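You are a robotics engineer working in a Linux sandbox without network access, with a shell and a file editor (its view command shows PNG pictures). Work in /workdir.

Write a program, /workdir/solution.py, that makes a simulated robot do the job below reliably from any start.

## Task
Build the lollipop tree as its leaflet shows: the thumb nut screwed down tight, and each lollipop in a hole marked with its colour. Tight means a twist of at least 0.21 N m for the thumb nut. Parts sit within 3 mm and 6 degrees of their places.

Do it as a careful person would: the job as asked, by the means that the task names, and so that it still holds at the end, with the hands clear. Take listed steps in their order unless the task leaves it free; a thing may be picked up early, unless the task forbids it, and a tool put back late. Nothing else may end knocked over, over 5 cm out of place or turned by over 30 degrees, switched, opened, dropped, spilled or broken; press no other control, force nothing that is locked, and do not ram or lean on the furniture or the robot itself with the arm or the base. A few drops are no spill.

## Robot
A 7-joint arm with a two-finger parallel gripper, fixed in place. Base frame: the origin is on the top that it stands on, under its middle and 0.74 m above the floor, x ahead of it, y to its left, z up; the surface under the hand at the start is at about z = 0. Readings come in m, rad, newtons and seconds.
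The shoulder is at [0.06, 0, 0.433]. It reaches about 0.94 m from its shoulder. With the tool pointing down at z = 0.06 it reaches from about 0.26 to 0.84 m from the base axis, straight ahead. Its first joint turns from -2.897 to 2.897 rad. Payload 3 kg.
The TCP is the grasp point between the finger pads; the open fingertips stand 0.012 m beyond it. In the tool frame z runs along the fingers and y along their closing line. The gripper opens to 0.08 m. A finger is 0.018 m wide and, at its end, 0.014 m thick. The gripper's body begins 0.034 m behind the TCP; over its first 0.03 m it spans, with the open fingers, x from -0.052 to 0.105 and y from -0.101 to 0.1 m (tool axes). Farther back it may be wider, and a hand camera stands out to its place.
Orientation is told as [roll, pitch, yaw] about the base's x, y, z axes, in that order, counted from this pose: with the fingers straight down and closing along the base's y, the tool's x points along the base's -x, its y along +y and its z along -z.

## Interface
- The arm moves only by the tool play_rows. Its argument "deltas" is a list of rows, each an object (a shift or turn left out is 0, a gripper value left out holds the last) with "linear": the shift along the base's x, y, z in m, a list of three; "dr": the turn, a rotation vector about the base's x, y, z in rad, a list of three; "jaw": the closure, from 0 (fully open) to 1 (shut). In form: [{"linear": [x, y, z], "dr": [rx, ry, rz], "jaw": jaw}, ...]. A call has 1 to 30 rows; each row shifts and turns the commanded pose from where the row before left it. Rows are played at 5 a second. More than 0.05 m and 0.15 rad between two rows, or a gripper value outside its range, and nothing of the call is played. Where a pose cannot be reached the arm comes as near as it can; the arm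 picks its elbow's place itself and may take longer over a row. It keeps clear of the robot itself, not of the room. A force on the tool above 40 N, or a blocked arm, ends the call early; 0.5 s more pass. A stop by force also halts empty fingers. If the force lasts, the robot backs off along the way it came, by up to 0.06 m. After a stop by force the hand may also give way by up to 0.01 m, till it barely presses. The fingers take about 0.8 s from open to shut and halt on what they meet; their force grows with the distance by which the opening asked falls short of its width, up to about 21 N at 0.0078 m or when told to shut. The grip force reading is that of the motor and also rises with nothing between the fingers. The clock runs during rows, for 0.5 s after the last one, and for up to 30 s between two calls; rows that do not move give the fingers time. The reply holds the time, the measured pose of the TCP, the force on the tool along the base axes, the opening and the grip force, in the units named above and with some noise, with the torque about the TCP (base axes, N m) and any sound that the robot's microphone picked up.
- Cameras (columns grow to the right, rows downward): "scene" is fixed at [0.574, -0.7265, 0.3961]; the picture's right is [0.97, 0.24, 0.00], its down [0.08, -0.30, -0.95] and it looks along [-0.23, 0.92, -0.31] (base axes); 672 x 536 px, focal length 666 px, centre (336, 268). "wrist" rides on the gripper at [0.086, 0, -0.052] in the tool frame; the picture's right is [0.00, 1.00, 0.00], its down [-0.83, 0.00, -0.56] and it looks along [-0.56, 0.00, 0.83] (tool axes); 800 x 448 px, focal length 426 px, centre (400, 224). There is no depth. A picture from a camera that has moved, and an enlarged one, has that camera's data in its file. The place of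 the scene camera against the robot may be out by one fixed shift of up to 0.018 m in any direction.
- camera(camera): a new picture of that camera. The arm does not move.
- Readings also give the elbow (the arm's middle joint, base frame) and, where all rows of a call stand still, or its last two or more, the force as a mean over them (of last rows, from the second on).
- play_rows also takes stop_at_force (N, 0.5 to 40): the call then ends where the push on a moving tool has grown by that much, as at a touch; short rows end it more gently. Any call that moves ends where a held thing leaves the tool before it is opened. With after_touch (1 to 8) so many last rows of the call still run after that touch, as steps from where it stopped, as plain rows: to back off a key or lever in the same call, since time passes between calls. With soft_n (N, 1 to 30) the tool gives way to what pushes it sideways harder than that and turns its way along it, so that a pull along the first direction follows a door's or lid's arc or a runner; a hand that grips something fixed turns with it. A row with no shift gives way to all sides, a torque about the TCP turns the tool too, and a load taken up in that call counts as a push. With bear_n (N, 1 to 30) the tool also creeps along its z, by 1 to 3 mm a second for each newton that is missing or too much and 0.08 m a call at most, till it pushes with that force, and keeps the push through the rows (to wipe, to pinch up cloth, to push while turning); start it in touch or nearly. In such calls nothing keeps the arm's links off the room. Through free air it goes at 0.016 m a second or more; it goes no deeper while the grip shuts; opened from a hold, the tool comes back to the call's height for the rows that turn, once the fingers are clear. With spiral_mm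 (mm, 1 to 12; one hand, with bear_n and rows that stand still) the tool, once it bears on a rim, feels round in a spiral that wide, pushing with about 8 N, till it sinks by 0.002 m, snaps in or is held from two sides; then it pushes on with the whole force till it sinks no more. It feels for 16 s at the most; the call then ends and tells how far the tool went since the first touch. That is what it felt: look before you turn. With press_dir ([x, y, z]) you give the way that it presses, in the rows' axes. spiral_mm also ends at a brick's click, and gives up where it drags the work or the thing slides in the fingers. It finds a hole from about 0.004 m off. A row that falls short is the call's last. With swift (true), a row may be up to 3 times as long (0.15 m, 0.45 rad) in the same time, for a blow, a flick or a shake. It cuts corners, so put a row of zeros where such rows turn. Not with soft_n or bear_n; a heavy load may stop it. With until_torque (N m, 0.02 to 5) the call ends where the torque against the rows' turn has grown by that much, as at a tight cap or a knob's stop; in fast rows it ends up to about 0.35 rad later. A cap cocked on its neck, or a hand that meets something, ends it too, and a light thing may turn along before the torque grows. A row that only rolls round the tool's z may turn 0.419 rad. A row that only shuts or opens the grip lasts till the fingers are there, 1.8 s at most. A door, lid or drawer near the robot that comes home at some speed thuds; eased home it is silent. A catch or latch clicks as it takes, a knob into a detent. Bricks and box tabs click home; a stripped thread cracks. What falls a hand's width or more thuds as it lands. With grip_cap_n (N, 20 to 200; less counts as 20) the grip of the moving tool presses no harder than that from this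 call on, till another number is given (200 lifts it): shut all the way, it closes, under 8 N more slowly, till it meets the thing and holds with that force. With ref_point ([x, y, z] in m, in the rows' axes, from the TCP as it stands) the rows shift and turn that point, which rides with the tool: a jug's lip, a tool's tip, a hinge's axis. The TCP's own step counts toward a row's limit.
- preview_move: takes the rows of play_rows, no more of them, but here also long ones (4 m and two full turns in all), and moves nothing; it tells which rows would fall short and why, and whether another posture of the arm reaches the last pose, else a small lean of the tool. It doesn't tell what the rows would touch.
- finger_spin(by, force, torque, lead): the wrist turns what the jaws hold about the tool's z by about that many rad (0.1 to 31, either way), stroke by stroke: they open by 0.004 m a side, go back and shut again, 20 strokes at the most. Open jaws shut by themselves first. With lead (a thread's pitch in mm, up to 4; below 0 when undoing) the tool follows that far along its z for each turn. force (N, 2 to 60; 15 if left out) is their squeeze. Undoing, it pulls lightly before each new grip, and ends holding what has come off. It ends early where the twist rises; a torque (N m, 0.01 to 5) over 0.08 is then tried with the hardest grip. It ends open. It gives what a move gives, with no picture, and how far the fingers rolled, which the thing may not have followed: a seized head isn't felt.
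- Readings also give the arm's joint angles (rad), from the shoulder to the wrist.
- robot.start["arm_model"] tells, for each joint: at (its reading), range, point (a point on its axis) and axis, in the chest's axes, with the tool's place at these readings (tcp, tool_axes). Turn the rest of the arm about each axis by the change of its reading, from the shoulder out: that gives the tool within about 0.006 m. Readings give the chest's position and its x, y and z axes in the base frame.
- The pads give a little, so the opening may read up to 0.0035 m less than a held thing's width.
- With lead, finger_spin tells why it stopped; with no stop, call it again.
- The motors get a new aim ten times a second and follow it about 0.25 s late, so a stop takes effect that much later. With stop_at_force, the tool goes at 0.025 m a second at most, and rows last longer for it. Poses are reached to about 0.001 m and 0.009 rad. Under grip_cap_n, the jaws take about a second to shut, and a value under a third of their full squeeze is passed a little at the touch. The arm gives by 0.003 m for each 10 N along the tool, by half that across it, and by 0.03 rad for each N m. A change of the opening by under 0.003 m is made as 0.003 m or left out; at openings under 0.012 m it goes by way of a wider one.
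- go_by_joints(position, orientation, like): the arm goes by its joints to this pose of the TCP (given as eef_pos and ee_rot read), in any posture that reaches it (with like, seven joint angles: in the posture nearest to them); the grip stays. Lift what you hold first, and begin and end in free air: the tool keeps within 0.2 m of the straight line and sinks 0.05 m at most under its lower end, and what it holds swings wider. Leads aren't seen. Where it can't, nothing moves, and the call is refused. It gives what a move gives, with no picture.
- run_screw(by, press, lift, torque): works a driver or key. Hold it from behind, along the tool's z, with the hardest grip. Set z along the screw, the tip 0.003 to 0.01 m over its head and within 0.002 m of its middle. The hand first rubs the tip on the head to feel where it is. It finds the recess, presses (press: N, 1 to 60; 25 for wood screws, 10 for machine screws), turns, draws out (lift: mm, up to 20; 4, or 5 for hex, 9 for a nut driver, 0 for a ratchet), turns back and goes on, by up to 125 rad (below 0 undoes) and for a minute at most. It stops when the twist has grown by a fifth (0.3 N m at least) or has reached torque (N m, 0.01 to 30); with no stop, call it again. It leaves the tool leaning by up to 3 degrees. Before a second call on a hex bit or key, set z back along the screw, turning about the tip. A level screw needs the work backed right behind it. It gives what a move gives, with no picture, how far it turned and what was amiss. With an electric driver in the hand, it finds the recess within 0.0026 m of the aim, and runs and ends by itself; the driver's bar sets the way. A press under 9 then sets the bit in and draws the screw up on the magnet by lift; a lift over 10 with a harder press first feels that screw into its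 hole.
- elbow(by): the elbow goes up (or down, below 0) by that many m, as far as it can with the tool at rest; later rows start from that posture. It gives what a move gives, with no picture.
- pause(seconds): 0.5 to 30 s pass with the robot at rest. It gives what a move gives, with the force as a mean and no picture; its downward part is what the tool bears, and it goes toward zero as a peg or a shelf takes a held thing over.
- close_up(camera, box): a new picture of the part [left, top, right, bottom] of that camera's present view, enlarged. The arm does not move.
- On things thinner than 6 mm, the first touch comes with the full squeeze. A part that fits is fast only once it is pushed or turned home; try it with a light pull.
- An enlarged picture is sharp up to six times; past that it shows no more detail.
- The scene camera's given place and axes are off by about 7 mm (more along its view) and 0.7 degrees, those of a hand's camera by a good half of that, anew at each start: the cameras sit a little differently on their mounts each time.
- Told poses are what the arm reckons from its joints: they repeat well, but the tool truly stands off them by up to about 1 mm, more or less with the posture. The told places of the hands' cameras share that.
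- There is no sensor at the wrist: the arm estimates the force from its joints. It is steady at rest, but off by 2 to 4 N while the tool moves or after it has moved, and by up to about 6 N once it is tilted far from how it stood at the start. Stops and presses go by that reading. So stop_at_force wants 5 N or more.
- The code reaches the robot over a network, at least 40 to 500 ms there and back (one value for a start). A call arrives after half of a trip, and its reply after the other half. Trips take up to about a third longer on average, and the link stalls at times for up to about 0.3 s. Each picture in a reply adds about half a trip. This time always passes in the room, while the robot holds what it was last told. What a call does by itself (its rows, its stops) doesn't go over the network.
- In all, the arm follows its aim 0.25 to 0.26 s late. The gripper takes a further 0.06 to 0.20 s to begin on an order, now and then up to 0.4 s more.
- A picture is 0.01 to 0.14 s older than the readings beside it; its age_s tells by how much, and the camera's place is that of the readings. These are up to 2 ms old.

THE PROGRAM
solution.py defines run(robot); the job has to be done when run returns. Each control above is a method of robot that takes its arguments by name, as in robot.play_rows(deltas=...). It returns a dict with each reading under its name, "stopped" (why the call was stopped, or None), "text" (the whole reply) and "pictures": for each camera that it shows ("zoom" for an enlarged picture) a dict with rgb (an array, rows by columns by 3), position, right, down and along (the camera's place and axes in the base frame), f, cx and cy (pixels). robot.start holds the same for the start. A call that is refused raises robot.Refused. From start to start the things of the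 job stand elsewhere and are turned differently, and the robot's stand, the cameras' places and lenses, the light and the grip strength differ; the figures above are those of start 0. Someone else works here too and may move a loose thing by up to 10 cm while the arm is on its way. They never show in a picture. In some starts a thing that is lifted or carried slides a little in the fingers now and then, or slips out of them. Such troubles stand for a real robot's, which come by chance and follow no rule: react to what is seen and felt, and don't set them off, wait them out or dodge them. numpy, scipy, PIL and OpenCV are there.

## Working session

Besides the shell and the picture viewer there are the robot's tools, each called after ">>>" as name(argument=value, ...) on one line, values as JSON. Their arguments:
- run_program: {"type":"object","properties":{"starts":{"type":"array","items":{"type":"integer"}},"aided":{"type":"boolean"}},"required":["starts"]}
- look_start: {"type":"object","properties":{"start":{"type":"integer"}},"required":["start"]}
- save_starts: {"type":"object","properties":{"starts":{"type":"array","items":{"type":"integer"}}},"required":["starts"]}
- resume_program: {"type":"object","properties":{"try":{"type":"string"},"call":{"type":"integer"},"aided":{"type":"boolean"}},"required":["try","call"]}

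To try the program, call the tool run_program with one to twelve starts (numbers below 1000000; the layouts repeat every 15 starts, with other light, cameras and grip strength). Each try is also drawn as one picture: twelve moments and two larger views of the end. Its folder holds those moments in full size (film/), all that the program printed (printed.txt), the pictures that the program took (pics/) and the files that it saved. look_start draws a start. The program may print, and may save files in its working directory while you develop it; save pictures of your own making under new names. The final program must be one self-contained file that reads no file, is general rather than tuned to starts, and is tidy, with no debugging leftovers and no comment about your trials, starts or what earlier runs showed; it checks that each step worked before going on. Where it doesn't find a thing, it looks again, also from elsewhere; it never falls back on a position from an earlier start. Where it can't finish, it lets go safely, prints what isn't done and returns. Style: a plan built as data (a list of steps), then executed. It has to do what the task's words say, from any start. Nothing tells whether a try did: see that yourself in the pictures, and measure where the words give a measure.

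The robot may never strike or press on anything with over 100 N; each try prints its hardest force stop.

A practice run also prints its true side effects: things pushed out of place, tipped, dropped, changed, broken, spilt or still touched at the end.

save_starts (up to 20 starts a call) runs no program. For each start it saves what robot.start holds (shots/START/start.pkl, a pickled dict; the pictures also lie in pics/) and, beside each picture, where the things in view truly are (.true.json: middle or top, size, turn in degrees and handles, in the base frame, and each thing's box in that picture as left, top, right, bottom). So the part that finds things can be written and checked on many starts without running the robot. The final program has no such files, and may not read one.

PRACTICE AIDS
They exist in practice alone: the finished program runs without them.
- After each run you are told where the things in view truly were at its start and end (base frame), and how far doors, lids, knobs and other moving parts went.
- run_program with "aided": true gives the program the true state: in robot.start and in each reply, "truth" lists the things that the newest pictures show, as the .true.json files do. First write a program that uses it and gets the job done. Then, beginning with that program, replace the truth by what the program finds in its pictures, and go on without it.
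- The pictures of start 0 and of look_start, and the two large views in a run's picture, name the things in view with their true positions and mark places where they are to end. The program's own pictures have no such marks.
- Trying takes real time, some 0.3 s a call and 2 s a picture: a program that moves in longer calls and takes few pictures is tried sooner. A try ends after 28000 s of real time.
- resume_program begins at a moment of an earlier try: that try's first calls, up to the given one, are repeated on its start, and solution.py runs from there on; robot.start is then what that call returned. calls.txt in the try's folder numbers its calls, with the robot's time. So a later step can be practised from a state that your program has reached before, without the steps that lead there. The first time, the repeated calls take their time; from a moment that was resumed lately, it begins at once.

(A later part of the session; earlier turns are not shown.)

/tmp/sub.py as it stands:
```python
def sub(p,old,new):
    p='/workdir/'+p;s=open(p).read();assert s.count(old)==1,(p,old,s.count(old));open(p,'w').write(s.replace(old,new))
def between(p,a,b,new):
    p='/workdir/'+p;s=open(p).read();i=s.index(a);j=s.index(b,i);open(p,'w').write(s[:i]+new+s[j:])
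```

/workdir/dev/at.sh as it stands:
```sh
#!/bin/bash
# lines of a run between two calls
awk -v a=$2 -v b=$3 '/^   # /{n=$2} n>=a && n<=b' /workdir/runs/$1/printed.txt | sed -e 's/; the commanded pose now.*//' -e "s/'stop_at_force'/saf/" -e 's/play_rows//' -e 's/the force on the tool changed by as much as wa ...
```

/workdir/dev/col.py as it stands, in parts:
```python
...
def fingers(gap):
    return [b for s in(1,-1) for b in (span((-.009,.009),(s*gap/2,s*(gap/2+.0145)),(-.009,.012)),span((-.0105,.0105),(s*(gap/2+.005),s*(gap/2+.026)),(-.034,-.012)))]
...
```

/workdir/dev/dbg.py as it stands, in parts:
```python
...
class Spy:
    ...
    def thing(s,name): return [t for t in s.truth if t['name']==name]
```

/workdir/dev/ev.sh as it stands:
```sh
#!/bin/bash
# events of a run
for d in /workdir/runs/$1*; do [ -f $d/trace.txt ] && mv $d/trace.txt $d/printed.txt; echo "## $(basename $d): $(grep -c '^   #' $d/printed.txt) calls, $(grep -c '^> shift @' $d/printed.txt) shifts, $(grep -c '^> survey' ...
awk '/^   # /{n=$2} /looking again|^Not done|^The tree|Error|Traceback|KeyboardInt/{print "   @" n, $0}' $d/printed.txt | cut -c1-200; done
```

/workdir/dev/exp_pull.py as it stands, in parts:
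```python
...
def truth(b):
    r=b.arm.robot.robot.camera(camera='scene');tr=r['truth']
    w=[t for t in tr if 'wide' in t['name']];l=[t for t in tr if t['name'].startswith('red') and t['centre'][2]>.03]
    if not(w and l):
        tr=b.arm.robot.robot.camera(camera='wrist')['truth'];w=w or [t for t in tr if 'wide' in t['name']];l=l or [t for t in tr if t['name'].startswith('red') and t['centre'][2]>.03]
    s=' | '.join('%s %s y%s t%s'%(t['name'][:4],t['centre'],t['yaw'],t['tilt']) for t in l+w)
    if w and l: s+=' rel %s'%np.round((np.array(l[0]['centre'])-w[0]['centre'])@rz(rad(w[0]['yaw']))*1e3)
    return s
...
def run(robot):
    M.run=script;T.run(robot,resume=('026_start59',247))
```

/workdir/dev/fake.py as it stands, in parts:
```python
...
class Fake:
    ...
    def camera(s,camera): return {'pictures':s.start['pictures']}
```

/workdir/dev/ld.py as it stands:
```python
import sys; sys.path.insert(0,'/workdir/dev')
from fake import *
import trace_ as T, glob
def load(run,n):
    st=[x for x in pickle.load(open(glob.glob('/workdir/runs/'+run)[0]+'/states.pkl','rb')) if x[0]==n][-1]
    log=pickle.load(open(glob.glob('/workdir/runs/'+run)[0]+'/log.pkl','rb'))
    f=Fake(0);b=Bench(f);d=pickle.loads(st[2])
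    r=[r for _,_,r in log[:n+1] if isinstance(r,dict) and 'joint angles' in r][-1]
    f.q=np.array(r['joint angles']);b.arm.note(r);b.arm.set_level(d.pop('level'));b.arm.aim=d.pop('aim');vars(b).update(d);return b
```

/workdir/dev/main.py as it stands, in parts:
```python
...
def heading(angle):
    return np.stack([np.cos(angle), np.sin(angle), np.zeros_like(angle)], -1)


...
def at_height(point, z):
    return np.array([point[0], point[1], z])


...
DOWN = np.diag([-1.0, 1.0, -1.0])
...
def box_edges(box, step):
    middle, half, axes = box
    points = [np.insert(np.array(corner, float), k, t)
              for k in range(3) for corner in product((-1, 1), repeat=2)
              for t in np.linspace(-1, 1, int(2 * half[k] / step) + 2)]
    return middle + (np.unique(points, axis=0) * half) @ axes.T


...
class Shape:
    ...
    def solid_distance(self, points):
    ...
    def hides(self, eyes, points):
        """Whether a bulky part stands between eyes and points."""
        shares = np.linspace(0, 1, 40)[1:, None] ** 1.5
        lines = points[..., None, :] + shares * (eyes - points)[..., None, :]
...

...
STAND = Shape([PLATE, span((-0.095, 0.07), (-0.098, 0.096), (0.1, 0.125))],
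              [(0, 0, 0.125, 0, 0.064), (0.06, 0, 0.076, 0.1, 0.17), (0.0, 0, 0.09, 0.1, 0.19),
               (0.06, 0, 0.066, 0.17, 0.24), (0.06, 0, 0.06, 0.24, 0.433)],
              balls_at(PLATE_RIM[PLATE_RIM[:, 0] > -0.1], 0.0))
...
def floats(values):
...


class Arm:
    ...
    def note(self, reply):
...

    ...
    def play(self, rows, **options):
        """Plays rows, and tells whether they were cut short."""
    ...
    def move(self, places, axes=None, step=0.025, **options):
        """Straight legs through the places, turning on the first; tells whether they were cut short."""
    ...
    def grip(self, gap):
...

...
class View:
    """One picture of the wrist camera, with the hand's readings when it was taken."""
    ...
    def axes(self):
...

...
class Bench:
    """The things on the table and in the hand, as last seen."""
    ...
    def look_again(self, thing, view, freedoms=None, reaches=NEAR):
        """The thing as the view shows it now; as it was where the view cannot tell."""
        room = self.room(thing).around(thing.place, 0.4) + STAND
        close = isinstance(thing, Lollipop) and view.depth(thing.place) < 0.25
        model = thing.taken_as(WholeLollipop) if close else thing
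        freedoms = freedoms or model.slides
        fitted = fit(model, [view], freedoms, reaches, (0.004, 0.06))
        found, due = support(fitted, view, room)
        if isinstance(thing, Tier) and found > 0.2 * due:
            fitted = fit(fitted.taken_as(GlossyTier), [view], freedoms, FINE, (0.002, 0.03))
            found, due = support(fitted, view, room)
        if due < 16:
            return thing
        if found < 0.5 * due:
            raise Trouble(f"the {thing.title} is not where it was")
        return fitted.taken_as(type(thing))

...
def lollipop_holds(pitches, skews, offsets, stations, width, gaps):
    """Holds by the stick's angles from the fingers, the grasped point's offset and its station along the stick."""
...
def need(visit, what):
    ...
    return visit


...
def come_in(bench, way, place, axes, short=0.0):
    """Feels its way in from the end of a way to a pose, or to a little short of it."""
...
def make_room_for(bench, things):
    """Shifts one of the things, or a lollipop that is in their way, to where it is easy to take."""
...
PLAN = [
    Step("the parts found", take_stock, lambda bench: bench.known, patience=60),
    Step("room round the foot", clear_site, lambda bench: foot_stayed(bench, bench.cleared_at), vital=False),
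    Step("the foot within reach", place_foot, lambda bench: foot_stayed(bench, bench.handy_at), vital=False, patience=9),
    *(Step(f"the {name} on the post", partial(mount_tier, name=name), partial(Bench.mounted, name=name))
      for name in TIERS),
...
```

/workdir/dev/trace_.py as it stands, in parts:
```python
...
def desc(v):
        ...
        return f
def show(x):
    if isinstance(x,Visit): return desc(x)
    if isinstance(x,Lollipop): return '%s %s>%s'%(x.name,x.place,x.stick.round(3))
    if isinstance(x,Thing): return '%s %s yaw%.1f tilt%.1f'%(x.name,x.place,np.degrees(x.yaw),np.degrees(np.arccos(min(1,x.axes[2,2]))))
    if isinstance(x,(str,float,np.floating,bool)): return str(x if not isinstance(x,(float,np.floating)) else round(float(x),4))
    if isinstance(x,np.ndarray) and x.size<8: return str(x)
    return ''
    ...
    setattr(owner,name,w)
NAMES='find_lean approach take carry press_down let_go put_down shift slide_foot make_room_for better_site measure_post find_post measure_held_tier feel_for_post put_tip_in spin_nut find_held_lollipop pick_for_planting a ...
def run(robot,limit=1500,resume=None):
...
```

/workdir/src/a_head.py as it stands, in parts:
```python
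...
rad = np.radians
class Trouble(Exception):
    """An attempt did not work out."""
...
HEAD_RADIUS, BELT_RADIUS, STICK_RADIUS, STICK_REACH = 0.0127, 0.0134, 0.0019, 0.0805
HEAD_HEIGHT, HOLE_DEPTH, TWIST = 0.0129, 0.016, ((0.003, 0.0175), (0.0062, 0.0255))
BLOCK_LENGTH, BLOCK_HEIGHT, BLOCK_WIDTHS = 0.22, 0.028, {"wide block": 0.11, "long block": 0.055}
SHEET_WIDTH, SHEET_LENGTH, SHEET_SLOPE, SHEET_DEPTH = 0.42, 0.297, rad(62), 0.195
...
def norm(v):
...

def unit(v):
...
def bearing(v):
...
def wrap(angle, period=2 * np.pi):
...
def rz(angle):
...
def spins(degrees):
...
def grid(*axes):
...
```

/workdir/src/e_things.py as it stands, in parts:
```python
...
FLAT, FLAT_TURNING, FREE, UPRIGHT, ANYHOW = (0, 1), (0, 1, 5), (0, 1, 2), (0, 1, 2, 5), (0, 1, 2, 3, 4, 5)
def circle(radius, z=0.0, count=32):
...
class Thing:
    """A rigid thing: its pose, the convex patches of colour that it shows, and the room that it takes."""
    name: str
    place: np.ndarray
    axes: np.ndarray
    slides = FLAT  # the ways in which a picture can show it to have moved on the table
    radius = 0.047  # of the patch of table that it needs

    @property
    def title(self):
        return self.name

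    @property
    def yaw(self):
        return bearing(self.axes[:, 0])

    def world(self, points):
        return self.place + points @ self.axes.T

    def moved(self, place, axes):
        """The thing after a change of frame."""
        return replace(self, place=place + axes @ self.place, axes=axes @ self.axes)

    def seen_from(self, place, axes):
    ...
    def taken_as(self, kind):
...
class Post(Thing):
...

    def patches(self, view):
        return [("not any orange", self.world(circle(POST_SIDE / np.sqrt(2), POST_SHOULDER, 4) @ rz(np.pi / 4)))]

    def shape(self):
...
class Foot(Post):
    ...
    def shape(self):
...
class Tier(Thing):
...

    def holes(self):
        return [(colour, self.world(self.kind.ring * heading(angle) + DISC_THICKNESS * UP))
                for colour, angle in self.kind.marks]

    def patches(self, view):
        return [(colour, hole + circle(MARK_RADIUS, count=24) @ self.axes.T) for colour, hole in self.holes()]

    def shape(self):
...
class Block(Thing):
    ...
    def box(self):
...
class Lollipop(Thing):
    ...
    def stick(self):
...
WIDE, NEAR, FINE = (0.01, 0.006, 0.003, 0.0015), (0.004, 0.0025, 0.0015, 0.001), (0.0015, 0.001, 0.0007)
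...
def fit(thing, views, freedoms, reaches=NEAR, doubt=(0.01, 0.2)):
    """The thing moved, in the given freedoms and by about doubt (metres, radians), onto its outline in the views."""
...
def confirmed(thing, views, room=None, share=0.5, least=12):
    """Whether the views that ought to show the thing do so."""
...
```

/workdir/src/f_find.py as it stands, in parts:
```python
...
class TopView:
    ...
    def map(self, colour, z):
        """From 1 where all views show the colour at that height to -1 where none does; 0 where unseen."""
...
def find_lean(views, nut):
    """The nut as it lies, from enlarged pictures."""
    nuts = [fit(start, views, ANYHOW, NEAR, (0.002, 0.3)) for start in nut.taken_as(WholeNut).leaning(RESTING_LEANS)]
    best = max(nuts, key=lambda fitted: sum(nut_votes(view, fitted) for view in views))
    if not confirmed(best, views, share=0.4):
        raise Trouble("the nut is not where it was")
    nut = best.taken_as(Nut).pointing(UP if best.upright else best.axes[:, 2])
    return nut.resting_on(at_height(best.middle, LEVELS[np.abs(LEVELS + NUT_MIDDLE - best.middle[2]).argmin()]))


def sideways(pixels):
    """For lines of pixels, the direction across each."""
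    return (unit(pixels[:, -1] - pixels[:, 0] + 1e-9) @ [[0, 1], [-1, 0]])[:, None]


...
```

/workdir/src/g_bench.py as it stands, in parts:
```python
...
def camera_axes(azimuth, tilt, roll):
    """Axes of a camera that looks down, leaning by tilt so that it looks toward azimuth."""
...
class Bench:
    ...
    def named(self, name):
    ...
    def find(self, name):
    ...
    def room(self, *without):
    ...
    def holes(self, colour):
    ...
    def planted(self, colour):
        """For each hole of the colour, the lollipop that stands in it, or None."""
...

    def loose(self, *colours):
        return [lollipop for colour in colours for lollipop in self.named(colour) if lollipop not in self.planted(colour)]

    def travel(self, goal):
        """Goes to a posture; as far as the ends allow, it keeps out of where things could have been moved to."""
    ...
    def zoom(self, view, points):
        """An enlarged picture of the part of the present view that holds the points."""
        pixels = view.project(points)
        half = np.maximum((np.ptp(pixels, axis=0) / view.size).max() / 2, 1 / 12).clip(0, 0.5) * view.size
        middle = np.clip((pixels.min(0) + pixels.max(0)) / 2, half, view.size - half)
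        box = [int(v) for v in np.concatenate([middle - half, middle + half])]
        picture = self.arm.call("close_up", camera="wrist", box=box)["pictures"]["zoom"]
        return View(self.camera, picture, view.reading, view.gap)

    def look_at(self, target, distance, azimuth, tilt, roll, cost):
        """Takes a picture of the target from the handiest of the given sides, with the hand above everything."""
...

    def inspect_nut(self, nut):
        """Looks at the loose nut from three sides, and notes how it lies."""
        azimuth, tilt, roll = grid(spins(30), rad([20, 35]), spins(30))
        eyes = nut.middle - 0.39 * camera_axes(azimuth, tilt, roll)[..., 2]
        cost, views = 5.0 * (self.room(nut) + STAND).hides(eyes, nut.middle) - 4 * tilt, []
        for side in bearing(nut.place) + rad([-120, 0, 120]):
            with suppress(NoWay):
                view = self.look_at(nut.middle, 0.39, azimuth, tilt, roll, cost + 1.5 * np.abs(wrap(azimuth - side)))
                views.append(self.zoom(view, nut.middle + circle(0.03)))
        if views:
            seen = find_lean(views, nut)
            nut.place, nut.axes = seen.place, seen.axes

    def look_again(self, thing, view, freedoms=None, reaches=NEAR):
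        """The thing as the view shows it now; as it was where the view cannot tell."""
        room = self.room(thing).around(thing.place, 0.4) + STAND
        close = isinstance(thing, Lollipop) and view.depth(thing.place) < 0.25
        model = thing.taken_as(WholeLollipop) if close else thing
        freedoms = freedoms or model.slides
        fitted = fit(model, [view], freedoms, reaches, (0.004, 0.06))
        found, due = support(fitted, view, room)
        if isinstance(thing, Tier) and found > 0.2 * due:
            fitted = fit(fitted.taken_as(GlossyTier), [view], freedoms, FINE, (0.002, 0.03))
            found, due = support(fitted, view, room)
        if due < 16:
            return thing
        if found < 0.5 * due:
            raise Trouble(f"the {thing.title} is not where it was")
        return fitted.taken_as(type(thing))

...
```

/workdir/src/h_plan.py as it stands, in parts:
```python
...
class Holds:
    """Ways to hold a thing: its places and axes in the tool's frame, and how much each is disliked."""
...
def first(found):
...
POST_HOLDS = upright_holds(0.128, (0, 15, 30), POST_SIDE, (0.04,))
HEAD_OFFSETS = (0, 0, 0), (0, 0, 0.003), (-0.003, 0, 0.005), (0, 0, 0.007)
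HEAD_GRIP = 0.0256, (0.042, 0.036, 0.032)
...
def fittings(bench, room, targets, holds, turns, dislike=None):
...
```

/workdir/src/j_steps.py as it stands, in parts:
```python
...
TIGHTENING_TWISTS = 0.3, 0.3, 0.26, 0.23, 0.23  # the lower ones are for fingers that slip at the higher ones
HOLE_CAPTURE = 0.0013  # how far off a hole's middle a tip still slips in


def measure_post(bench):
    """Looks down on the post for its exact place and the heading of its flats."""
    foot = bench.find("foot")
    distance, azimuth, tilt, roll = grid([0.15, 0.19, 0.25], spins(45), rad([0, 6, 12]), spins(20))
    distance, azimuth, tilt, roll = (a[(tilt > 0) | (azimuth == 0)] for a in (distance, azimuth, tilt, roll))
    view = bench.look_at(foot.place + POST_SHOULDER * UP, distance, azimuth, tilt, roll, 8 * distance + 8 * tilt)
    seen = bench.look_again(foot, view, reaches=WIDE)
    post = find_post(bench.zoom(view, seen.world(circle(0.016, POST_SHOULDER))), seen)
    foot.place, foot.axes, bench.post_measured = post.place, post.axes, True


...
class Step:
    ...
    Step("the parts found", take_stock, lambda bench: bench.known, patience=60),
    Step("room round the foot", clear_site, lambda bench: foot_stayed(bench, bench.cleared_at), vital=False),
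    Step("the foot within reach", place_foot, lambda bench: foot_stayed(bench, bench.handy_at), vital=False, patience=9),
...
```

```bash
cd /workdir/dev; cat sub.py; python3 - <<'E'
from sub import *
sub('../src/a_head.py','BLOCK_LENGTH, BLOCK_HEIGHT, BLOCK_WIDTHS = 0.22, 0.028, {"wide block": 0.11, "long block": 0.055}',
 'BLOCK_LENGTH, BLOCK_HEIGHT, BLOCK_PITCH = 0.22, 0.028, 0.055\nBLOCK_WIDTHS = {"wide block": 0.11, "long block": 0.055}')
sub('../src/e_things.py','''    def patches(self, view):
        return [("wood", box_edges(self.box, 1.0))]
''','''    def holes(self):
        rows = (np.arange(BLOCK_PITCH / 2 - half, half, BLOCK_PITCH) for half in self.box[1][:2])
        return self.world(np.column_stack(grid(*rows, [BLOCK_HEIGHT])))

    def patches(self, view):
        return [("wood", box_edges(self.box, 1.0))]
''')
sub('../src/e_things.py','''    @property
    def tip(self):
        return self.place + STICK_REACH * self.stick
''','''    @property
    def tip(self):
        return self.place + STICK_REACH * self.stick

    @property
    def upright(self):
        return self.stick[2] < -0.75
''')
between('../src/g_bench.py','    def inspect_nut(self, nut):','    def look_again(','''    def look_closely(self, thing, target, radius):
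        """Enlarged pictures of the thing's surroundings from three sides."""
        azimuth, tilt, roll = grid(spins(30), rad([20, 35]), spins(30))
        eyes = target - 0.39 * camera_axes(azimuth, tilt, roll)[..., 2]
        cost, views = 5.0 * (self.room(thing) + STAND).hides(eyes, target) - 4 * tilt, []
        for side in bearing(target) + rad([-120, 0, 120]):
            with suppress(NoWay):
                view = self.look_at(target, 0.39, azimuth, tilt, roll, cost + 1.5 * np.abs(wrap(azimuth - side)))
                views.append(self.zoom(view, target + circle(radius)))
        return views

    def inspect_nut(self, nut):
        """Notes how the loose nut lies."""
        if views := self.look_closely(nut, nut.middle, 0.03):
            seen = find_lean(views, nut)
            nut.place, nut.axes = seen.place, seen.axes

''')
sub('../src/g_bench.py','''    def loose(self, *colours):
        return [lollipop for colour in colours for lollipop in self.named(colour) if lollipop not in self.planted(colour)]
''','''    def in_blocks(self):
        """The lollipops that stand in a block, each with its block."""
        return {lollipop: block for lollipop, block in product(self.things, self.things)
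                if isinstance(lollipop, Lollipop) and isinstance(block, Block) and lollipop.upright
                and block.shape().solid_distance(lollipop.tip - 0.01 * lollipop.stick) < 0}

    def loose(self, *colours):
        return [lollipop for colour in colours for lollipop in self.named(colour)
                if lollipop not in [*self.planted(colour), *self.in_blocks()]]
''')
sub('../src/f_find.py','''def sideways(pixels):''','''def find_stance(views, lollipop, block):
    """A lollipop that stands in a block, and the way from where its stick goes in to the nearest hole."""
    block = fit(block, views, FLAT_TURNING, NEAR, (0.002, 0.02))
    seen = fit(fit(lollipop, views, FREE).taken_as(WholeLollipop), views, ANYHOW, NEAR, (0.002, 0.06))
    if not confirmed(seen.taken_as(Lollipop), views):
        raise Trouble(f"the {lollipop.title} is not where it was")
    entry = seen.place + (BLOCK_HEIGHT - seen.place[2]) / seen.stick[2] * seen.stick
    return seen, min(block.holes() - entry, key=norm)


def sideways(pixels):''')
sub('../src/h_plan.py','''HEAD_OFFSETS = ''','''NUDGING_HOLDS = Holds(np.array([(-0.028, 0, 0), (0.028, 0, 0)]), rz(rad([0, 180])), np.zeros(2), 0.0, (0.0,))
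HEAD_OFFSETS = ''')
sub('../src/j_steps.py','''def measure_post(bench):''','''def nudge(bench, lollipop, way):
    """Pushes the head of a standing lollipop a little to one side, with the shut fingers."""
    arm, facing = bench.arm, replace(lollipop, axes=rz(bearing(way)) @ DOWN)
    visit = need(first(fittings(bench, bench.room(lollipop), [facing], NUDGING_HOLDS, [0.0])), "reach the lollipop")
    arm.grip(visit.gap)
    bench.travel(visit.empty.q)
    come_in(bench, visit.empty, visit.place, visit.axes)
    arm.move(visit.place + NUDGE * unit(way), step=0.0015, stop_at_force=12)
    arm.move(visit.place)
    bench.known = False


def empty_block(bench):
    """Draws a lollipop out of its block; if it is jammed at the edge of its hole, nudges it loose instead."""
    lollipop, block = first(bench.in_blocks().items())
    views = bench.look_closely(lollipop, lollipop.place + 0.04 * lollipop.stick, 0.06)
    seen, way = find_stance(need(views or None, "look at the block"), lollipop, block)
    lollipop.place, lollipop.axes = seen.place, seen.axes
    if norm(way) > 0.002:
        return nudge(bench, lollipop, way)
    make_room_for(bench, [lollipop])


def measure_post(bench):''')
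sub('../src/j_steps.py','''HOLE_CAPTURE = ''','''NUDGE = 0.017  # of which the first third is through the air
HOLE_CAPTURE = ''')
sub('../src/j_steps.py','''    Step("room round the foot"''','''    Step("the lollipops out of the blocks", empty_block, lambda bench: not bench.in_blocks(), vital=False, patience=7),
    Step("room round the foot"''')
E
./build.sh
sed -i "s/NAMES='find_lean /NAMES='find_stance nudge find_lean /" trace_.py
python3 - <<'E'
s=open('/workdir/dev/trace_.py').read()
s=s.replace("def show(x):\n","def show(x):\n    if isinstance(x,tuple): return ' ; '.join(filter(None,map(show,x)))\n")
open('/workdir/dev/trace_.py','w').write(s)
E
cat > t2.py <<'E'
from ld import *
b=load('026_start59',247)
print({T.show(k):T.show(v) for k,v in b.in_blocks().items()}, b.find('wide block').holes()[:3],b.find('long block').holes())
log=pickle.load(open('/workdir/runs/026_start59/log.pkl','rb'))
def view(log,n,key='wrist'):
    r=[r for _,_,r in log[:n+1] if isinstance(r,dict) and 'joint angles' in r][-1];b.arm.note(r)
    return View(b.camera,log[n][2]['pictures'][key],(b.arm.place,b.arm.axes),b.arm.gap)
lol,blk=first(b.in_blocks().items())
v=view(log,251)
for fr in (None,FREE,(0,1,2,3,4)): print(fr,T.show(b.look_again(lol,v,fr)))
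log=pickle.load(open('/workdir/runs/030_start59/log.pkl','rb'))
vs=[view(log,n,'zoom') for n,l in enumerate(log) if l[0]=='close_up']
print(len(vs),T.show(find_stance(vs,lol,blk)))
nudge(b,lol,np.array([.004,.002,0]));print(b.arm.place,b.arm.axes)
E
python3 t2.py
```

```text
def sub(p,old,new):
    p='/workdir/'+p;s=open(p).read();assert s.count(old)==1,(p,old,s.count(old));open(p,'w').write(s.replace(old,new))
def between(p,a,b,new):
    p='/workdir/'+p;s=open(p).read();i=s.index(a);j=s.index(b,i);open(p,'w').write(s[:i]+new+s[j:])Traceback (most recent call last):
  File "<stdin>", line 2, in <module>
  File "/workdir/dev/sub.py", line 2, in sub
    p='/workdir/'+p;s=open(p).read();assert s.count(old)==1,(p,old,s.count(old));open(p,'w').write(s.replace(old,new))
                      ~~~~^^^
FileNotFoundError: [Errno 2] No such file or directory: '/workdir/../src/a_head.py'
Traceback (most recent call last):
  File "/workdir/dev/t2.py", line 3, in <module>
    print({T.show(k):T.show(v) for k,v in b.in_blocks().items()}, b.find('wide block').holes()[:3],b.find('long block').holes())
                                          ^^^^^^^^^^^
AttributeError: 'Bench' object has no attribute 'in_blocks'
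```

```bash
cd /workdir/dev; python3 - <<'E'
from sub import *
sub('src/a_head.py','BLOCK_LENGTH, BLOCK_HEIGHT, BLOCK_WIDTHS = 0.22, 0.028, {"wide block": 0.11, "long block": 0.055}',
 'BLOCK_LENGTH, BLOCK_HEIGHT, BLOCK_PITCH = 0.22, 0.028, 0.055\nBLOCK_WIDTHS = {"wide block": 0.11, "long block": 0.055}')
sub('src/e_things.py','''    def patches(self, view):
        return [("wood", box_edges(self.box, 1.0))]
''','''    def holes(self):
        rows = (np.arange(BLOCK_PITCH / 2 - half, half, BLOCK_PITCH) for half in self.box[1][:2])
        return self.world(np.column_stack(grid(*rows, [BLOCK_HEIGHT])))

    def patches(self, view):
        return [("wood", box_edges(self.box, 1.0))]
''')
sub('src/e_things.py','''    @property
    def tip(self):
        return self.place + STICK_REACH * self.stick
''','''    @property
    def tip(self):
        return self.place + STICK_REACH * self.stick

    @property
    def upright(self):
        return self.stick[2] < -0.75
''')
between('src/g_bench.py','    def inspect_nut(self, nut):','    def look_again(','''    def look_closely(self, thing, target, radius):
        """Enlarged pictures of the thing's surroundings from three sides."""
        azimuth, tilt, roll = grid(spins(30), rad([20, 35]), spins(30))
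        eyes = target - 0.39 * camera_axes(azimuth, tilt, roll)[..., 2]
        cost, views = 5.0 * (self.room(thing) + STAND).hides(eyes, target) - 4 * tilt, []
        for side in bearing(target) + rad([-120, 0, 120]):
            with suppress(NoWay):
                view = self.look_at(target, 0.39, azimuth, tilt, roll, cost + 1.5 * np.abs(wrap(azimuth - side)))
                views.append(self.zoom(view, target + circle(radius)))
        return views

    def inspect_nut(self, nut):
        """Notes how the loose nut lies."""
        if views := self.look_closely(nut, nut.middle, 0.03):
            seen = find_lean(views, nut)
            nut.place, nut.axes = seen.place, seen.axes

''')
sub('src/g_bench.py','''    def loose(self, *colours):
        return [lollipop for colour in colours for lollipop in self.named(colour) if lollipop not in self.planted(colour)]
''','''    def in_blocks(self):
        """The lollipops that stand in a block, each with its block."""
        return {lollipop: block for lollipop, block in product(self.things, self.things)
                if isinstance(lollipop, Lollipop) and isinstance(block, Block) and lollipop.upright
                and block.shape().solid_distance(lollipop.tip - 0.01 * lollipop.stick) < 0}

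    def loose(self, *colours):
        return [lollipop for colour in colours for lollipop in self.named(colour)
                if lollipop not in [*self.planted(colour), *self.in_blocks()]]
''')
sub('src/f_find.py','''def sideways(pixels):''','''def find_stance(views, lollipop, block):
    """A lollipop that stands in a block, and the way from where its stick goes in to the nearest hole."""
    block = fit(block, views, FLAT_TURNING, NEAR, (0.002, 0.02))
    seen = fit(fit(lollipop, views, FREE).taken_as(WholeLollipop), views, ANYHOW, NEAR, (0.002, 0.06))
    if not confirmed(seen.taken_as(Lollipop), views):
        raise Trouble(f"the {lollipop.title} is not where it was")
    entry = seen.place + (BLOCK_HEIGHT - seen.place[2]) / seen.stick[2] * seen.stick
    return seen, min(block.holes() - entry, key=norm)


def sideways(pixels):''')
sub('src/h_plan.py','''HEAD_OFFSETS = ''','''NUDGING_HOLDS = Holds(np.array([(-0.028, 0, 0), (0.028, 0, 0)]), rz(rad([0, 180])), np.zeros(2), 0.0, (0.0,))
HEAD_OFFSETS = ''')
sub('src/j_steps.py','''def measure_post(bench):''','''def nudge(bench, lollipop, way):
    """Pushes the head of a standing lollipop a little to one side, with the shut fingers."""
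    arm, facing = bench.arm, replace(lollipop, axes=rz(bearing(way)) @ DOWN)
    visit = need(first(fittings(bench, bench.room(lollipop), [facing], NUDGING_HOLDS, [0.0])), "reach the lollipop")
    arm.grip(visit.gap)
    bench.travel(visit.empty.q)
    come_in(bench, visit.empty, visit.place, visit.axes)
    arm.move(visit.place + NUDGE * unit(way), step=0.0015, stop_at_force=12)
    arm.move(visit.place)
    bench.known = False


def empty_block(bench):
    """Draws a lollipop out of its block; if it is jammed at the edge of its hole, nudges it loose instead."""
    lollipop, block = first(bench.in_blocks().items())
    views = bench.look_closely(lollipop, lollipop.place + 0.04 * lollipop.stick, 0.06)
    seen, way = find_stance(need(views or None, "look at the block"), lollipop, block)
    lollipop.place, lollipop.axes = seen.place, seen.axes
    if norm(way) > 0.002:
        return nudge(bench, lollipop, way)
    make_room_for(bench, [lollipop])


def measure_post(bench):''')
sub('src/j_steps.py','''HOLE_CAPTURE = ''','''NUDGE = 0.017  # of which the first third is through the air
HOLE_CAPTURE = ''')
sub('src/j_steps.py','''    Step("room round the foot"''','''    Step("the lollipops out of the blocks", empty_block, lambda bench: not bench.in_blocks(), vital=False, patience=7),
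    Step("room round the foot"''')
E
./build.sh; export OMP_NUM_THREADS=1 OPENBLAS_NUM_THREADS=1; python3 t2.py
```

```text
{'red [ 0.2778 -0.2874  0.0846]>[-0.002  0.048 -0.999]': 'wide block [ 0.32   -0.2079  0.    ] yaw-135.0 tilt0.0'} [[ 0.3589 -0.1302  0.028 ]
 [ 0.3978 -0.169   0.028 ]
 [ 0.32   -0.1691  0.028 ]] [[0.7506 0.1298 0.028 ]
 [0.7117 0.0909 0.028 ]
 [0.6728 0.0521 0.028 ]
 [0.6338 0.0132 0.028 ]]
None red [ 0.2738 -0.2841  0.0846]>[-0.003  0.047 -0.999]
(0, 1, 2) red [ 0.2785 -0.2887  0.0859]>[-0.002  0.048 -0.999]
(0, 1, 2, 3, 4) red [ 0.2776 -0.2864  0.0854]>[-0.02   0.022 -1.   ]
3 red [ 0.2779 -0.2878  0.0853]>[ 0.012  0.003 -1.   ] ; [0.0028 0.0018 0.    ]
[ 0.2527 -0.2999  0.0846] [[-0.8944 -0.4472  0.    ]
 [-0.4472  0.8944 -0.    ]
 [ 0.     -0.     -1.    ]]
```

```bash
cd /workdir/dev; python3 - <<'E'
from sub import *
sub('src/g_bench.py','''        freedoms = freedoms or model.slides
''','''        freedoms = freedoms or (FREE if close and thing.upright else model.slides)
''')
E
./build.sh; cat > exp_first.py <<'E'
import sys; sys.path.insert(0,'/workdir/dev')
import trace_ as T
import main as M
from main import *
from exp_pull import truth
def run(robot):
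    del M.PLAN[2:]
    f=M.find_stance;box=[]
    init=Bench.__init__
    def init2(b,r): box.append(b);init(b,r)
    Bench.__init__=init2
    def g(*a):
        r=f(*a);print('X',T.show(r),'|',np.round(r[1]@a[2].axes*1e3,1),truth(box[0]));return r
    M.find_stance=g
    T.run(robot)
E
echo "import sys; sys.path.insert(0,'/workdir/dev')
from exp_first import run" > ../solution.py
```

```text
(no output)
```

>>> run_program(starts=[14,29,44,59], aided=true)

```text
start 14: the program ran to its end; ended at 688 s after 359 calls; force stops 0; side effects: none; picture: runs/033_start14/film.png
truly, at the start (base frame, m): large tier middle [0.498, 0.265, 0.03], turned -145.0 degrees; red lollipop middle [0.278, -0.288, 0.052], turned -17.0 degrees; red lollipop middle [0.435, -0.26, 0.008], turned -124.0 degrees; yellow lollipop middle [0.381, -0.362, 0.008], turned -103.0 degrees; red lollipop middle [0.507, -0.146, 0.008], turned -120.0 degrees; yellow lollipop middle [0.488, -0.174, 0.008], turned -107.0 degrees; red lollipop middle [0.795, 0.065, 0.008], turned -12.0 degrees; yellow lollipop middle [0.334, -0.424, 0.008], turned 155.0 degrees; green lollipop middle [0.446, -0.067, 0.008], turned -11.0 degrees; green lollipop middle [0.118, -0.197, 0.008], turned -62.0 degrees; green lollipop middle [0.524, 0.019, 0.008], turned 26.0 degrees; green lollipop middle [0.591, -0.07, 0.008], turned -36.0 degrees; thumb nut middle [0.384, -0.286, 0.013], turned 123.0 degrees; stepped side panel middle [0.035, -0.573, 0.104], turned -135.0 degrees; stepped side panel middle [-0.014, -0.622, 0.104], turned -135.0 degrees; side panel rest middle [0.01, -0.598, 0.013], turned -135.0 degrees
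truly, at the end (base frame, m): large tier middle [0.498, 0.265, 0.03], turned -145.0 degrees; small tier middle [0.222, -0.05, 0.025], turned 20.0 degrees; red lollipop middle [0.352, -0.274, 0.052], turned 1.0 degrees; red lollipop middle [0.443, -0.257, 0.008], turned 9.0 degrees; yellow lollipop middle [0.381, -0.362, 0.008], turned -103.0 degrees; red lollipop middle [0.507, -0.146, 0.008], turned -120.0 degrees; yellow lollipop middle [0.488, -0.174, 0.008], turned -107.0 degrees; red lollipop middle [0.795, 0.065, 0.008], turned -12.0 degrees; yellow lollipop middle [0.334, -0.424, 0.008], turned 155.0 degrees; green lollipop middle [0.455, -0.053, 0.008], turned -13.0 degrees; green lollipop middle [0.118, -0.197, 0.008], turned -62.0 degrees; green lollipop middle [0.524, 0.019, 0.008], turned 26.0 degrees; green lollipop middle [0.591, -0.07, 0.008], turned -36.0 degrees; thumb nut middle [0.395, -0.29, 0.013], turned 119.0 degrees; wide lollipop block middle [0.368, -0.184, 0.014], turned -117.0 degrees; lollipop tree leaflet middle [0.671, -0.204, 0.133], turned -135.0 degrees
Not done: the lollipops out of the blocks

start 29: the program ran to its end; ended at 479 s after 292 calls; force stops 0; side effects: none; picture: runs/033_start29/film.png
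truly, at the start (base frame, m): large tier middle [0.498, 0.265, 0.03], turned -145.0 degrees; small tier middle [0.222, -0.05, 0.025], turned 20.0 degrees; red lollipop middle [0.278, -0.288, 0.052], turned -17.0 degrees; yellow lollipop middle [0.795, 0.243, 0.008], turned 46.0 degrees; red lollipop middle [0.435, -0.26, 0.008], turned -124.0 degrees; yellow lollipop middle [0.381, -0.362, 0.008], turned -103.0 degrees; red lollipop middle [0.507, -0.146, 0.008], turned -120.0 degrees; yellow lollipop middle [0.488, -0.174, 0.008], turned -107.0 degrees; red lollipop middle [0.795, 0.065, 0.008], turned -12.0 degrees; yellow lollipop middle [0.334, -0.424, 0.008], turned 155.0 degrees; green lollipop middle [0.446, -0.067, 0.008], turned -11.0 degrees; green lollipop middle [0.118, -0.197, 0.008], turned -62.0 degrees; green lollipop middle [0.524, 0.019, 0.008], turned 26.0 degrees; green lollipop middle [0.591, -0.07, 0.008], turned -36.0 degrees; thumb nut middle [0.384, -0.286, 0.013], turned 123.0 degrees; long lollipop block middle [0.693, 0.071, 0.014], turned -135.0 degrees
truly, at the end (base frame, m): large tier middle [0.498, 0.265, 0.03], turned -145.0 degrees; small tier middle [0.222, -0.05, 0.025], turned 20.0 degrees; red lollipop middle [0.562, 0.466, 0.009], turned 69.0 degrees; red lollipop middle [0.435, -0.26, 0.008], turned -124.0 degrees; yellow lollipop middle [0.381, -0.362, 0.008], turned -103.0 degrees; red lollipop middle [0.507, -0.146, 0.008], turned -120.0 degrees; yellow lollipop middle [0.488, -0.174, 0.008], turned -107.0 degrees; red lollipop middle [0.795, 0.065, 0.008], turned -12.0 degrees; yellow lollipop middle [0.334, -0.424, 0.008], turned 155.0 degrees; green lollipop middle [0.446, -0.067, 0.008], turned -11.0 degrees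; green lollipop middle [0.118, -0.197, 0.008], turned -62.0 degrees; green lollipop middle [0.524, 0.019, 0.008], turned 26.0 degrees; green lollipop middle [0.591, -0.07, 0.008], turned -36.0 degrees; thumb nut middle [0.388, -0.288, 0.013], turned 122.0 degrees
The tree is built.

start 44: the program ran to its end; ended at 555 s after 367 calls; force stops 0; side effects: none; picture: runs/033_start44/film.png
truly, at the start (base frame, m): lollipop tree foot middle [0.354, 0.098, 0.079], turned -25.0 degrees; large tier middle [0.498, 0.265, 0.03], turned -145.0 degrees; red lollipop middle [0.278, -0.288, 0.052], turned -17.0 degrees; yellow lollipop middle [0.795, 0.243, 0.008], turned 46.0 degrees; red lollipop middle [0.435, -0.26, 0.008], turned -124.0 degrees; yellow lollipop middle [0.381, -0.362, 0.008], turned -103.0 degrees; red lollipop middle [0.507, -0.146, 0.008], turned -120.0 degrees; yellow lollipop middle [0.488, -0.174, 0.008], turned -107.0 degrees; red lollipop middle [0.795, 0.065, 0.008], turned -12.0 degrees; yellow lollipop middle [0.334, -0.424, 0.008], turned 155.0 degrees; green lollipop middle [0.446, -0.067, 0.008], turned -11.0 degrees; green lollipop middle [0.118, -0.197, 0.008], turned -62.0 degrees; green lollipop middle [0.524, 0.019, 0.008], turned 26.0 degrees; green lollipop middle [0.591, -0.07, 0.008], turned -36.0 degrees; thumb nut middle [0.384, -0.286, 0.013], turned 123.0 degrees; lollipop tree leaflet middle [0.671, -0.204, 0.133], turned -135.0 degrees
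truly, at the end (base frame, m): lollipop tree foot middle [0.354, 0.098, 0.079], turned -25.0 degrees; small tier middle [0.216, -0.032, 0.025], turned 21.0 degrees; red lollipop middle [0.249, -0.164, 0.051], turned -51.0 degrees; yellow lollipop middle [0.795, 0.243, 0.008], turned 46.0 degrees; red lollipop middle [0.443, -0.261, 0.009], turned 2.0 degrees; yellow lollipop middle [0.443, -0.365, 0.009], turned -178.0 degrees; red lollipop middle [0.507, -0.146, 0.008], turned -120.0 degrees; yellow lollipop middle [0.488, -0.174, 0.008], turned -107.0 degrees; red lollipop middle [0.795, 0.065, 0.008], turned -12.0 degrees; yellow lollipop middle [0.334, -0.424, 0.008], turned 155.0 degrees; green lollipop middle [0.454, -0.058, 0.008], turned -13.0 degrees; green lollipop middle [0.118, -0.197, 0.008], turned -62.0 degrees; green lollipop middle [0.524, 0.019, 0.008], turned 26.0 degrees; green lollipop middle [0.591, -0.07, 0.008], turned -36.0 degrees; thumb nut middle [0.401, -0.292, 0.013], turned 112.0 degrees; lollipop tree leaflet middle [0.671, -0.204, 0.133], turned -135.0 degrees
The tree is built.

start 59: the program ran to its end; ended at 336 s after 202 calls; force stops 0; side effects: none; picture: runs/033_start59/film.png
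truly, at the start (base frame, m): lollipop tree foot middle [0.354, 0.098, 0.079], turned -25.0 degrees; large tier middle [0.498, 0.265, 0.03], turned -145.0 degrees; small tier middle [0.222, -0.05, 0.025], turned 20.0 degrees; red lollipop middle [0.278, -0.288, 0.052], turned -17.0 degrees; yellow lollipop middle [0.795, 0.243, 0.008], turned 46.0 degrees; red lollipop middle [0.435, -0.26, 0.008], turned -124.0 degrees; yellow lollipop middle [0.381, -0.362, 0.008], turned -103.0 degrees; red lollipop middle [0.507, -0.146, 0.008], turned -120.0 degrees; yellow lollipop middle [0.488, -0.174, 0.008], turned -107.0 degrees; red lollipop middle [0.795, 0.065, 0.008], turned -12.0 degrees; yellow lollipop middle [0.334, -0.424, 0.008], turned 155.0 degrees; green lollipop middle [0.446, -0.067, 0.008], turned -11.0 degrees; green lollipop middle [0.118, -0.197, 0.008], turned -62.0 degrees; green lollipop middle [0.524, 0.019, 0.008], turned 26.0 degrees; green lollipop middle [0.591, -0.07, 0.008], turned -36.0 degrees; thumb nut middle [0.384, -0.286, 0.013], turned 123.0 degrees
truly, at the end (base frame, m): lollipop tree foot middle [0.354, 0.098, 0.079], turned -25.0 degrees; large tier middle [0.498, 0.265, 0.03], turned -145.0 degrees; small tier middle [0.222, -0.05, 0.025], turned 20.0 degrees; red lollipop middle [0.556, 0.462, 0.008], turned 55.0 degrees; yellow lollipop middle [0.795, 0.243, 0.008], turned 46.0 degrees; red lollipop middle [0.435, -0.26, 0.008], turned -124.0 degrees; yellow lollipop middle [0.381, -0.362, 0.008], turned -103.0 degrees; red lollipop middle [0.507, -0.146, 0.008], turned -120.0 degrees; yellow lollipop middle [0.488, -0.174, 0.008], turned -107.0 degrees; red lollipop middle [0.795, 0.065, 0.008], turned -12.0 degrees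; yellow lollipop middle [0.334, -0.424, 0.008], turned 155.0 degrees; green lollipop middle [0.446, -0.067, 0.008], turned -11.0 degrees; green lollipop middle [0.118, -0.197, 0.008], turned -62.0 degrees; green lollipop middle [0.524, 0.019, 0.008], turned 26.0 degrees; green lollipop middle [0.591, -0.07, 0.008], turned -36.0 degrees; thumb nut middle [0.384, -0.286, 0.013], turned 123.0 degrees
The tree is built.
```

```bash
cd /workdir; dev/ev.sh 033; grep -h "^X" runs/033*/printed.txt | cut -c1-220
```

```text
## 033_start14: 350 calls, 0 shifts, 8 surveys, 0 misses
   @350 Not done: the lollipops out of the blocks
## 033_start29: 284 calls, 1 shifts, 6 surveys, 0 misses
   @284 The tree is built.
## 033_start44: 359 calls, 0 shifts, 8 surveys, 0 misses
   @333 the lollipops out of the blocks: the red lollipop is not where it was; looking again
   @359 The tree is built.
## 033_start59: 194 calls, 1 shifts, 4 surveys, 0 misses
   @194 The tree is built.
X red [ 0.2775 -0.2881  0.0845]>[ 0.011  0.001 -1.   ] ; [0.0032 0.0011 0.    ] | [-3.   1.5  0. ] red  [0.278, -0.288, 0.052] y-17.0 t0
X red [ 0.2884 -0.2889  0.0846]>[ 0.02  -0.012 -1.   ] ; [0.003  0.0011 0.    ] | [-2.9  1.5  0. ] red  [0.29, -0.289, 0.052] y-14.0 t1
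X red [ 0.3009 -0.289   0.0846]>[ 0.007 -0.012 -1.   ] ; [0.0034 0.0013 0.    ] | [-3.1  1.8  0. ] red  [0.302, -0.289, 0.052] y-11.0 t1 | wide [0.335, -0.206, 0.014] y-129.0 t0 rel [85. 27. 38.]
X red [ 0.312  -0.2893  0.0845]>[ 0.014  0.005 -1.   ] ; [0.003  0.0009 0.    ] | [-2.5  1.9  0. ] red  [0.313, -0.289, 0.052] y-8.0 t0 | wide [0.343, -0.204, 0.014] y-126.0 t0 rel [86. 26. 38.]
X red [ 0.3204 -0.2811  0.0845]>[ 0.005  0.008 -1.   ] ; [0.0033 0.0013 0.    ] | [-2.9  2.   0. ] red  [0.322, -0.281, 0.052] y-7.0 t0 | wide [0.349, -0.195, 0.014] y-125.0 t0 rel [86. 27. 38.]
X red [ 0.3322 -0.2823  0.0845]>[ 0.009 -0.003 -1.   ] ; [0.003  0.0017 0.    ] | [-3.   1.7  0. ] red  [0.333, -0.282, 0.052] y-3.0 t0 | wide [0.356, -0.195, 0.014] y-121.0 t0 rel [86. 25. 38.]
X red [ 0.34   -0.2754  0.0845]>[-0.004 -0.002 -1.   ] ; [0.004  0.0023 0.    ] | [-4.   2.3  0. ] red  [0.341, -0.275, 0.052] y-2.0 t1 | wide [0.361, -0.187, 0.014] y-120.0 t0 rel [86. 27. 38.]
X red [ 0.2786 -0.2876  0.0846]>[ 0.002  0.01  -1.   ] ; [0.0033 0.0011 0.    ] | [-3.2  1.5  0. ] red  [0.278, -0.288, 0.052] y-17.0 t0
X red [ 0.2913 -0.2917  0.0847]>[ 0.008 -0.002 -1.   ] ; [0.0034 0.0015 0.    ] | [-3.3  1.6  0. ] red  [0.291, -0.292, 0.052] y-14.0 t0
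X red [ 0.3052 -0.2967  0.0844]>[-0.005  0.012 -1.   ] ; [0.0039 0.0008 0.    ] | [-3.   2.6  0. ] red  [0.305, -0.297, 0.052] y-9.0 t0 | wide [0.336, -0.212, 0.014] y-127.0 t0 rel [87. 26. 38.]
X red [ 0.3156 -0.2875  0.0849]>[-0.02  -0.007 -1.   ] ; [0.002  0.0009 0.    ] | [-1.9  1.1  0. ] red  [0.315, -0.289, 0.052] y-18.0 t1 | wide [0.343, -0.204, 0.014] y-126.0 t0 rel [85. 27. 38.]
X red [ 0.3281 -0.2848  0.0844]>[-0.038 -0.011 -0.999] ; [0.0024 0.0004 0.    ] | [-1.6  1.8  0. ] red  [0.327, -0.286, 0.052] y-6.0 t2 | wide [0.35, -0.201, 0.014] y-123.0 t0 rel [84. 27. 38.]
X red [ 0.339  -0.2842  0.0849]>[-0.035  0.006 -0.999] ; [-0.0007 -0.0007  0.    ] | [ 1.  -0.2  0. ] red  [0.338, -0.285, 0.052] y36.0 t2 | wide [0.355, -0.199, 0.014] y-121.0 t0 rel [82. 30. 38.]
X red [ 0.2794 -0.2873  0.0849]>[-0.005  0.012 -1.   ] ; [0.0035 0.0013 0.    ] | [-3.4  1.6  0. ] red  [0.278, -0.288, 0.052] y-17.0 t0
X red [ 0.2921 -0.2923  0.0844]>[ 0.005 -0.    -1.   ] ; [0.0034 0.0016 0.    ] | [-3.4  1.5  0. ] red  [0.292, -0.293, 0.052] y-13.0 t0
X red [ 0.3047 -0.2915  0.0843]>[ 0.003  0.    -1.   ] ; [0.0034 0.0011 0.    ] | [-3.  2.  0.] red  [0.304, -0.293, 0.052] y-10.0 t0 | wide [0.336, -0.209, 0.014] y-128.0 t0 rel [86. 26. 38.]
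X red [ 0.3204 -0.2983  0.085 ]>[ 0.006 -0.004 -1.   ] ; [0.0032 0.0014 0.    ] | [-2.9  2.   0. ] red  [0.32, -0.299, 0.052] y-5.0 t1 | wide [0.345, -0.214, 0.014] y-123.0 t0 rel [85. 25. 38.]
X red [ 0.3396 -0.301   0.0845]>[-0.016  0.006 -1.   ] ; [0.0025 0.0018 0.    ] | [-2.8  1.3  0. ] red  [0.338, -0.302, 0.052] y-1.0 t1 | wide [0.355, -0.214, 0.014] y-118.0 t0 rel [86. 26. 38.]
X red [ 0.3482 -0.2917  0.0849]>[-0.024 -0.022 -0.999] ; [0.0023 0.0013 0.    ] | [-2.2  1.5  0. ] red  [0.347, -0.293, 0.052] y-8.0 t2 | wide [0.36, -0.206, 0.014] y-116.0 t0 rel [84. 26. 38.]
X red [ 0.2781 -0.288   0.0855]>[ 0.003  0.007 -1.   ] ; [0.0033 0.0014 0.    ] | [-3.3  1.3  0. ] red  [0.278, -0.288, 0.052] y-17.0 t0
X red [ 0.2916 -0.292   0.0852]>[-0.003 -0.008 -1.   ] ; [0.0036 0.0017 0.    ] | [-3.6  1.6  0. ] red  [0.292, -0.292, 0.052] y-13.0 t0
X red [ 0.3045 -0.2948  0.0853]>[-0.005 -0.002 -1.   ] ; [0.0034 0.0019 0.    ] | [-3.6  1.6  0. ] red  [0.305, -0.295, 0.052] y-10.0 t0
X red [ 0.3187 -0.2893  0.0859]>[-0.006  0.006 -1.   ] ; [0.0001 0.0004 0.    ] | [-0.4 -0.1  0. ] red  [0.319, -0.289, 0.052] y-17.0 t0
```

```bash
cd /workdir; grep -h "^=====" runs/033_start*/printed.txt | head -60 | awk '{printf "%s ", $NF}'; echo; dev/at.sh 033_start44 318 359 | grep -v "go_by\|camera\|close_up" | cut -c1-150 | head -60
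```

```text
@0 @40 @56 @84 @100 @128 @144 @172 @188 @216 @232 @260 @277 @305 @322 @0 @38 @54 @82 @98 @126 @142 @170 @186 @214 @231 @259 @0 @39 @55 @83 @99 @127 @143 @171 @187 @231 @248 @276 @293 @321 @333 @0 @38 @54 @82 @98 @126 @142 @170 
> find_lean @321 nut [ 0.4014 -0.2909  0.    ] yaw0.0 tilt0.0
< find_lean nut [ 0.4016 -0.2912  0.    ] yaw0.0 tilt0.0 0.8s
===== the lollipops out of the blocks @321
> find_stance @333 red [ 0.3555 -0.2702  0.0722]>[-0.43  -0.205 -0.879] wide block [ 0.3589 -0.1943  0.    ] yaw-118.2 tilt0.0
the lollipops out of the blocks: the red lollipop is not where it was; looking again
===== the parts found @333
> abandon @333
> survey @333
< survey  5.9s
      foot [0.3547 0.0994 0.    ] yaw-135.1 tilt0.0
      large tier [0.4984 0.2664 0.    ] yaw-54.5 tilt0.0
      small tier [ 0.223  -0.0492  0.    ] yaw-69.6 tilt0.0
      wide block [0.6737 0.0921 0.    ] yaw-135.2 tilt0.0
      long block [0.693  0.0727 0.    ] yaw-135.0 tilt0.0
      green [ 0.0844 -0.1963  0.0129]>[ 0.991 -0.008 -0.136]
      green [ 0.4321 -0.0834  0.0129]>[ 0.652  0.746 -0.136]
      green [ 0.5958 -0.0358  0.0129]>[-0.133 -0.982 -0.136]
      green [0.4976 0.0391 0.0129]>[ 0.8   -0.584 -0.136]
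      red [ 0.541  -0.1464  0.0129]>[-0.99   0.035 -0.138]
      red [0.7737 0.0407 0.0129]>[ 0.639  0.757 -0.137]
      red [ 0.2823 -0.2058  0.0746]>[-0.417 -0.055 -0.907]
      red [ 0.4338 -0.228   0.0129]>[ 0.308 -0.943 -0.128]
      yellow [ 0.4431 -0.3304  0.0129]>[ 0.001 -0.991 -0.137]
      yellow [ 0.5218 -0.1667  0.0129]>[-0.973 -0.185 -0.137]
      yellow [0.7626 0.2534 0.0129]>[ 0.95  -0.279 -0.137]
      yellow [ 0.3612 -0.4024  0.0129]>[-0.784 -0.605 -0.137]
      nut [ 0.4013 -0.2909  0.    ] yaw0.0 tilt0.0
> inspect_nut @348 nut [ 0.4013 -0.2909  0.    ] yaw0.0 tilt0.0
> find_lean @359 nut [ 0.4013 -0.2909  0.    ] yaw0.0 tilt0.0
< find_lean nut [ 0.4015 -0.2913  0.    ] yaw0.0 tilt0.0 0.7s
> abandon @359
The tree is built.
```

```bash
cd /workdir; cat > dev/exp_pull.py <<'E'
import sys; sys.path.insert(0,'/workdir/dev')
import trace_ as T
import main as M
from main import *
def truth(b):
    tr=b.arm.robot.robot.camera(camera='wrist')['truth']
    w=[t for t in tr if 'wide' in t['name']];l=[t for t in tr if t['name'].startswith('red') and t['centre'][2]>.03]
    if not(w and l):
        tr=b.arm.robot.robot.camera(camera='scene')['truth'];w=w or [t for t in tr if 'wide' in t['name']];l=l or [t for t in tr if t['name'].startswith('red') and t['centre'][2]>.03]
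    s=' | '.join('%s %s y%s t%s'%(t['name'][:4],t['centre'],t['yaw'],t['tilt']) for t in l+w)
    if w and l: s+=' rel %s'%np.round((np.array(l[0]['centre'])-w[0]['centre'])@rz(rad(w[0]['yaw']))*1e3)
    b.last=np.array(l[0]['centre']) if l else None
    return s
def force(b): return np.round(b.arm.robot.robot.pause(seconds=.6)['ft_force'],1)
def say(b,*a): print('X',*a,'g%.1f'%(b.arm.gap*1e3),'z%.1f'%(b.arm.place[2]*1e3),force(b),truth(b))
def beside(b,way,gap=.05,station=.045):
    arm=b.arm;lol=first(b.in_blocks());lol.axes=rz(way)@DOWN
    h=lollipop_holds([-55,-60,-65],[0],[(0,0,0.0075)],[station],0.003,(gap,))
    v=first(fittings(b,b.room(lol),[lol],h,rad([90,-90,80,-80,100,-100])));print('X',T.desc(v),v.axes[:,2])
    arm.grip(v.gap);b.travel(v.empty.q);come_in(b,v.empty,v.place,v.axes);say(b,'open');return v
def script(robot):
    b=Bench(robot);arm=b.arm
    v=beside(b,rad(25),.03);d=heading(rad(25));off=v.place-at_height(b.last,v.place[2])
    for k in range(5):
        c=at_height(b.last,v.place[2])+off
        arm.move(c-.010*d)
        arm.play([{'linear':floats(.034*d)},{'linear':floats(-.01*d)}])
        say(b,k)
    for k in range(2): arm.robot.robot.pause(seconds=5);say(b,'wait')
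def run(robot):
    M.run=script;T.run(robot,resume=RES)
RES=('033_start59',38)
E
echo "import sys; sys.path.insert(0,'/workdir/dev')
from exp_pull import run" > solution.py; sed -n 36,40p runs/033_start59/calls.txt | cut -c1-100; dev/at.sh 033_start59 36 39
```

```text
36 74.8 s go_by_joints
37 75.2 s camera
38 75.5 s close_up
39 78.4 s go_by_joints
40 78.6 s camera
   # 36 go_by_joints {} t75 [ 0.3827 -0.4219  0.2823] F [-1.  -0.3  0.8] g 0.0801 
   # 37 camera
   # 38 close_up
> find_lean @38 nut [ 0.3827 -0.2845 -0.    ] yaw0.0 tilt0.0
< find_lean nut [ 0.3834 -0.2852  0.    ] yaw0.0 tilt0.0 0.8s
===== the lollipops out of the blocks @38
   # 39 go_by_joints {} t78 [ 0.4196 -0.2635  0.3105] F [-0.5  3.1 -0.6] g 0.0801 
```

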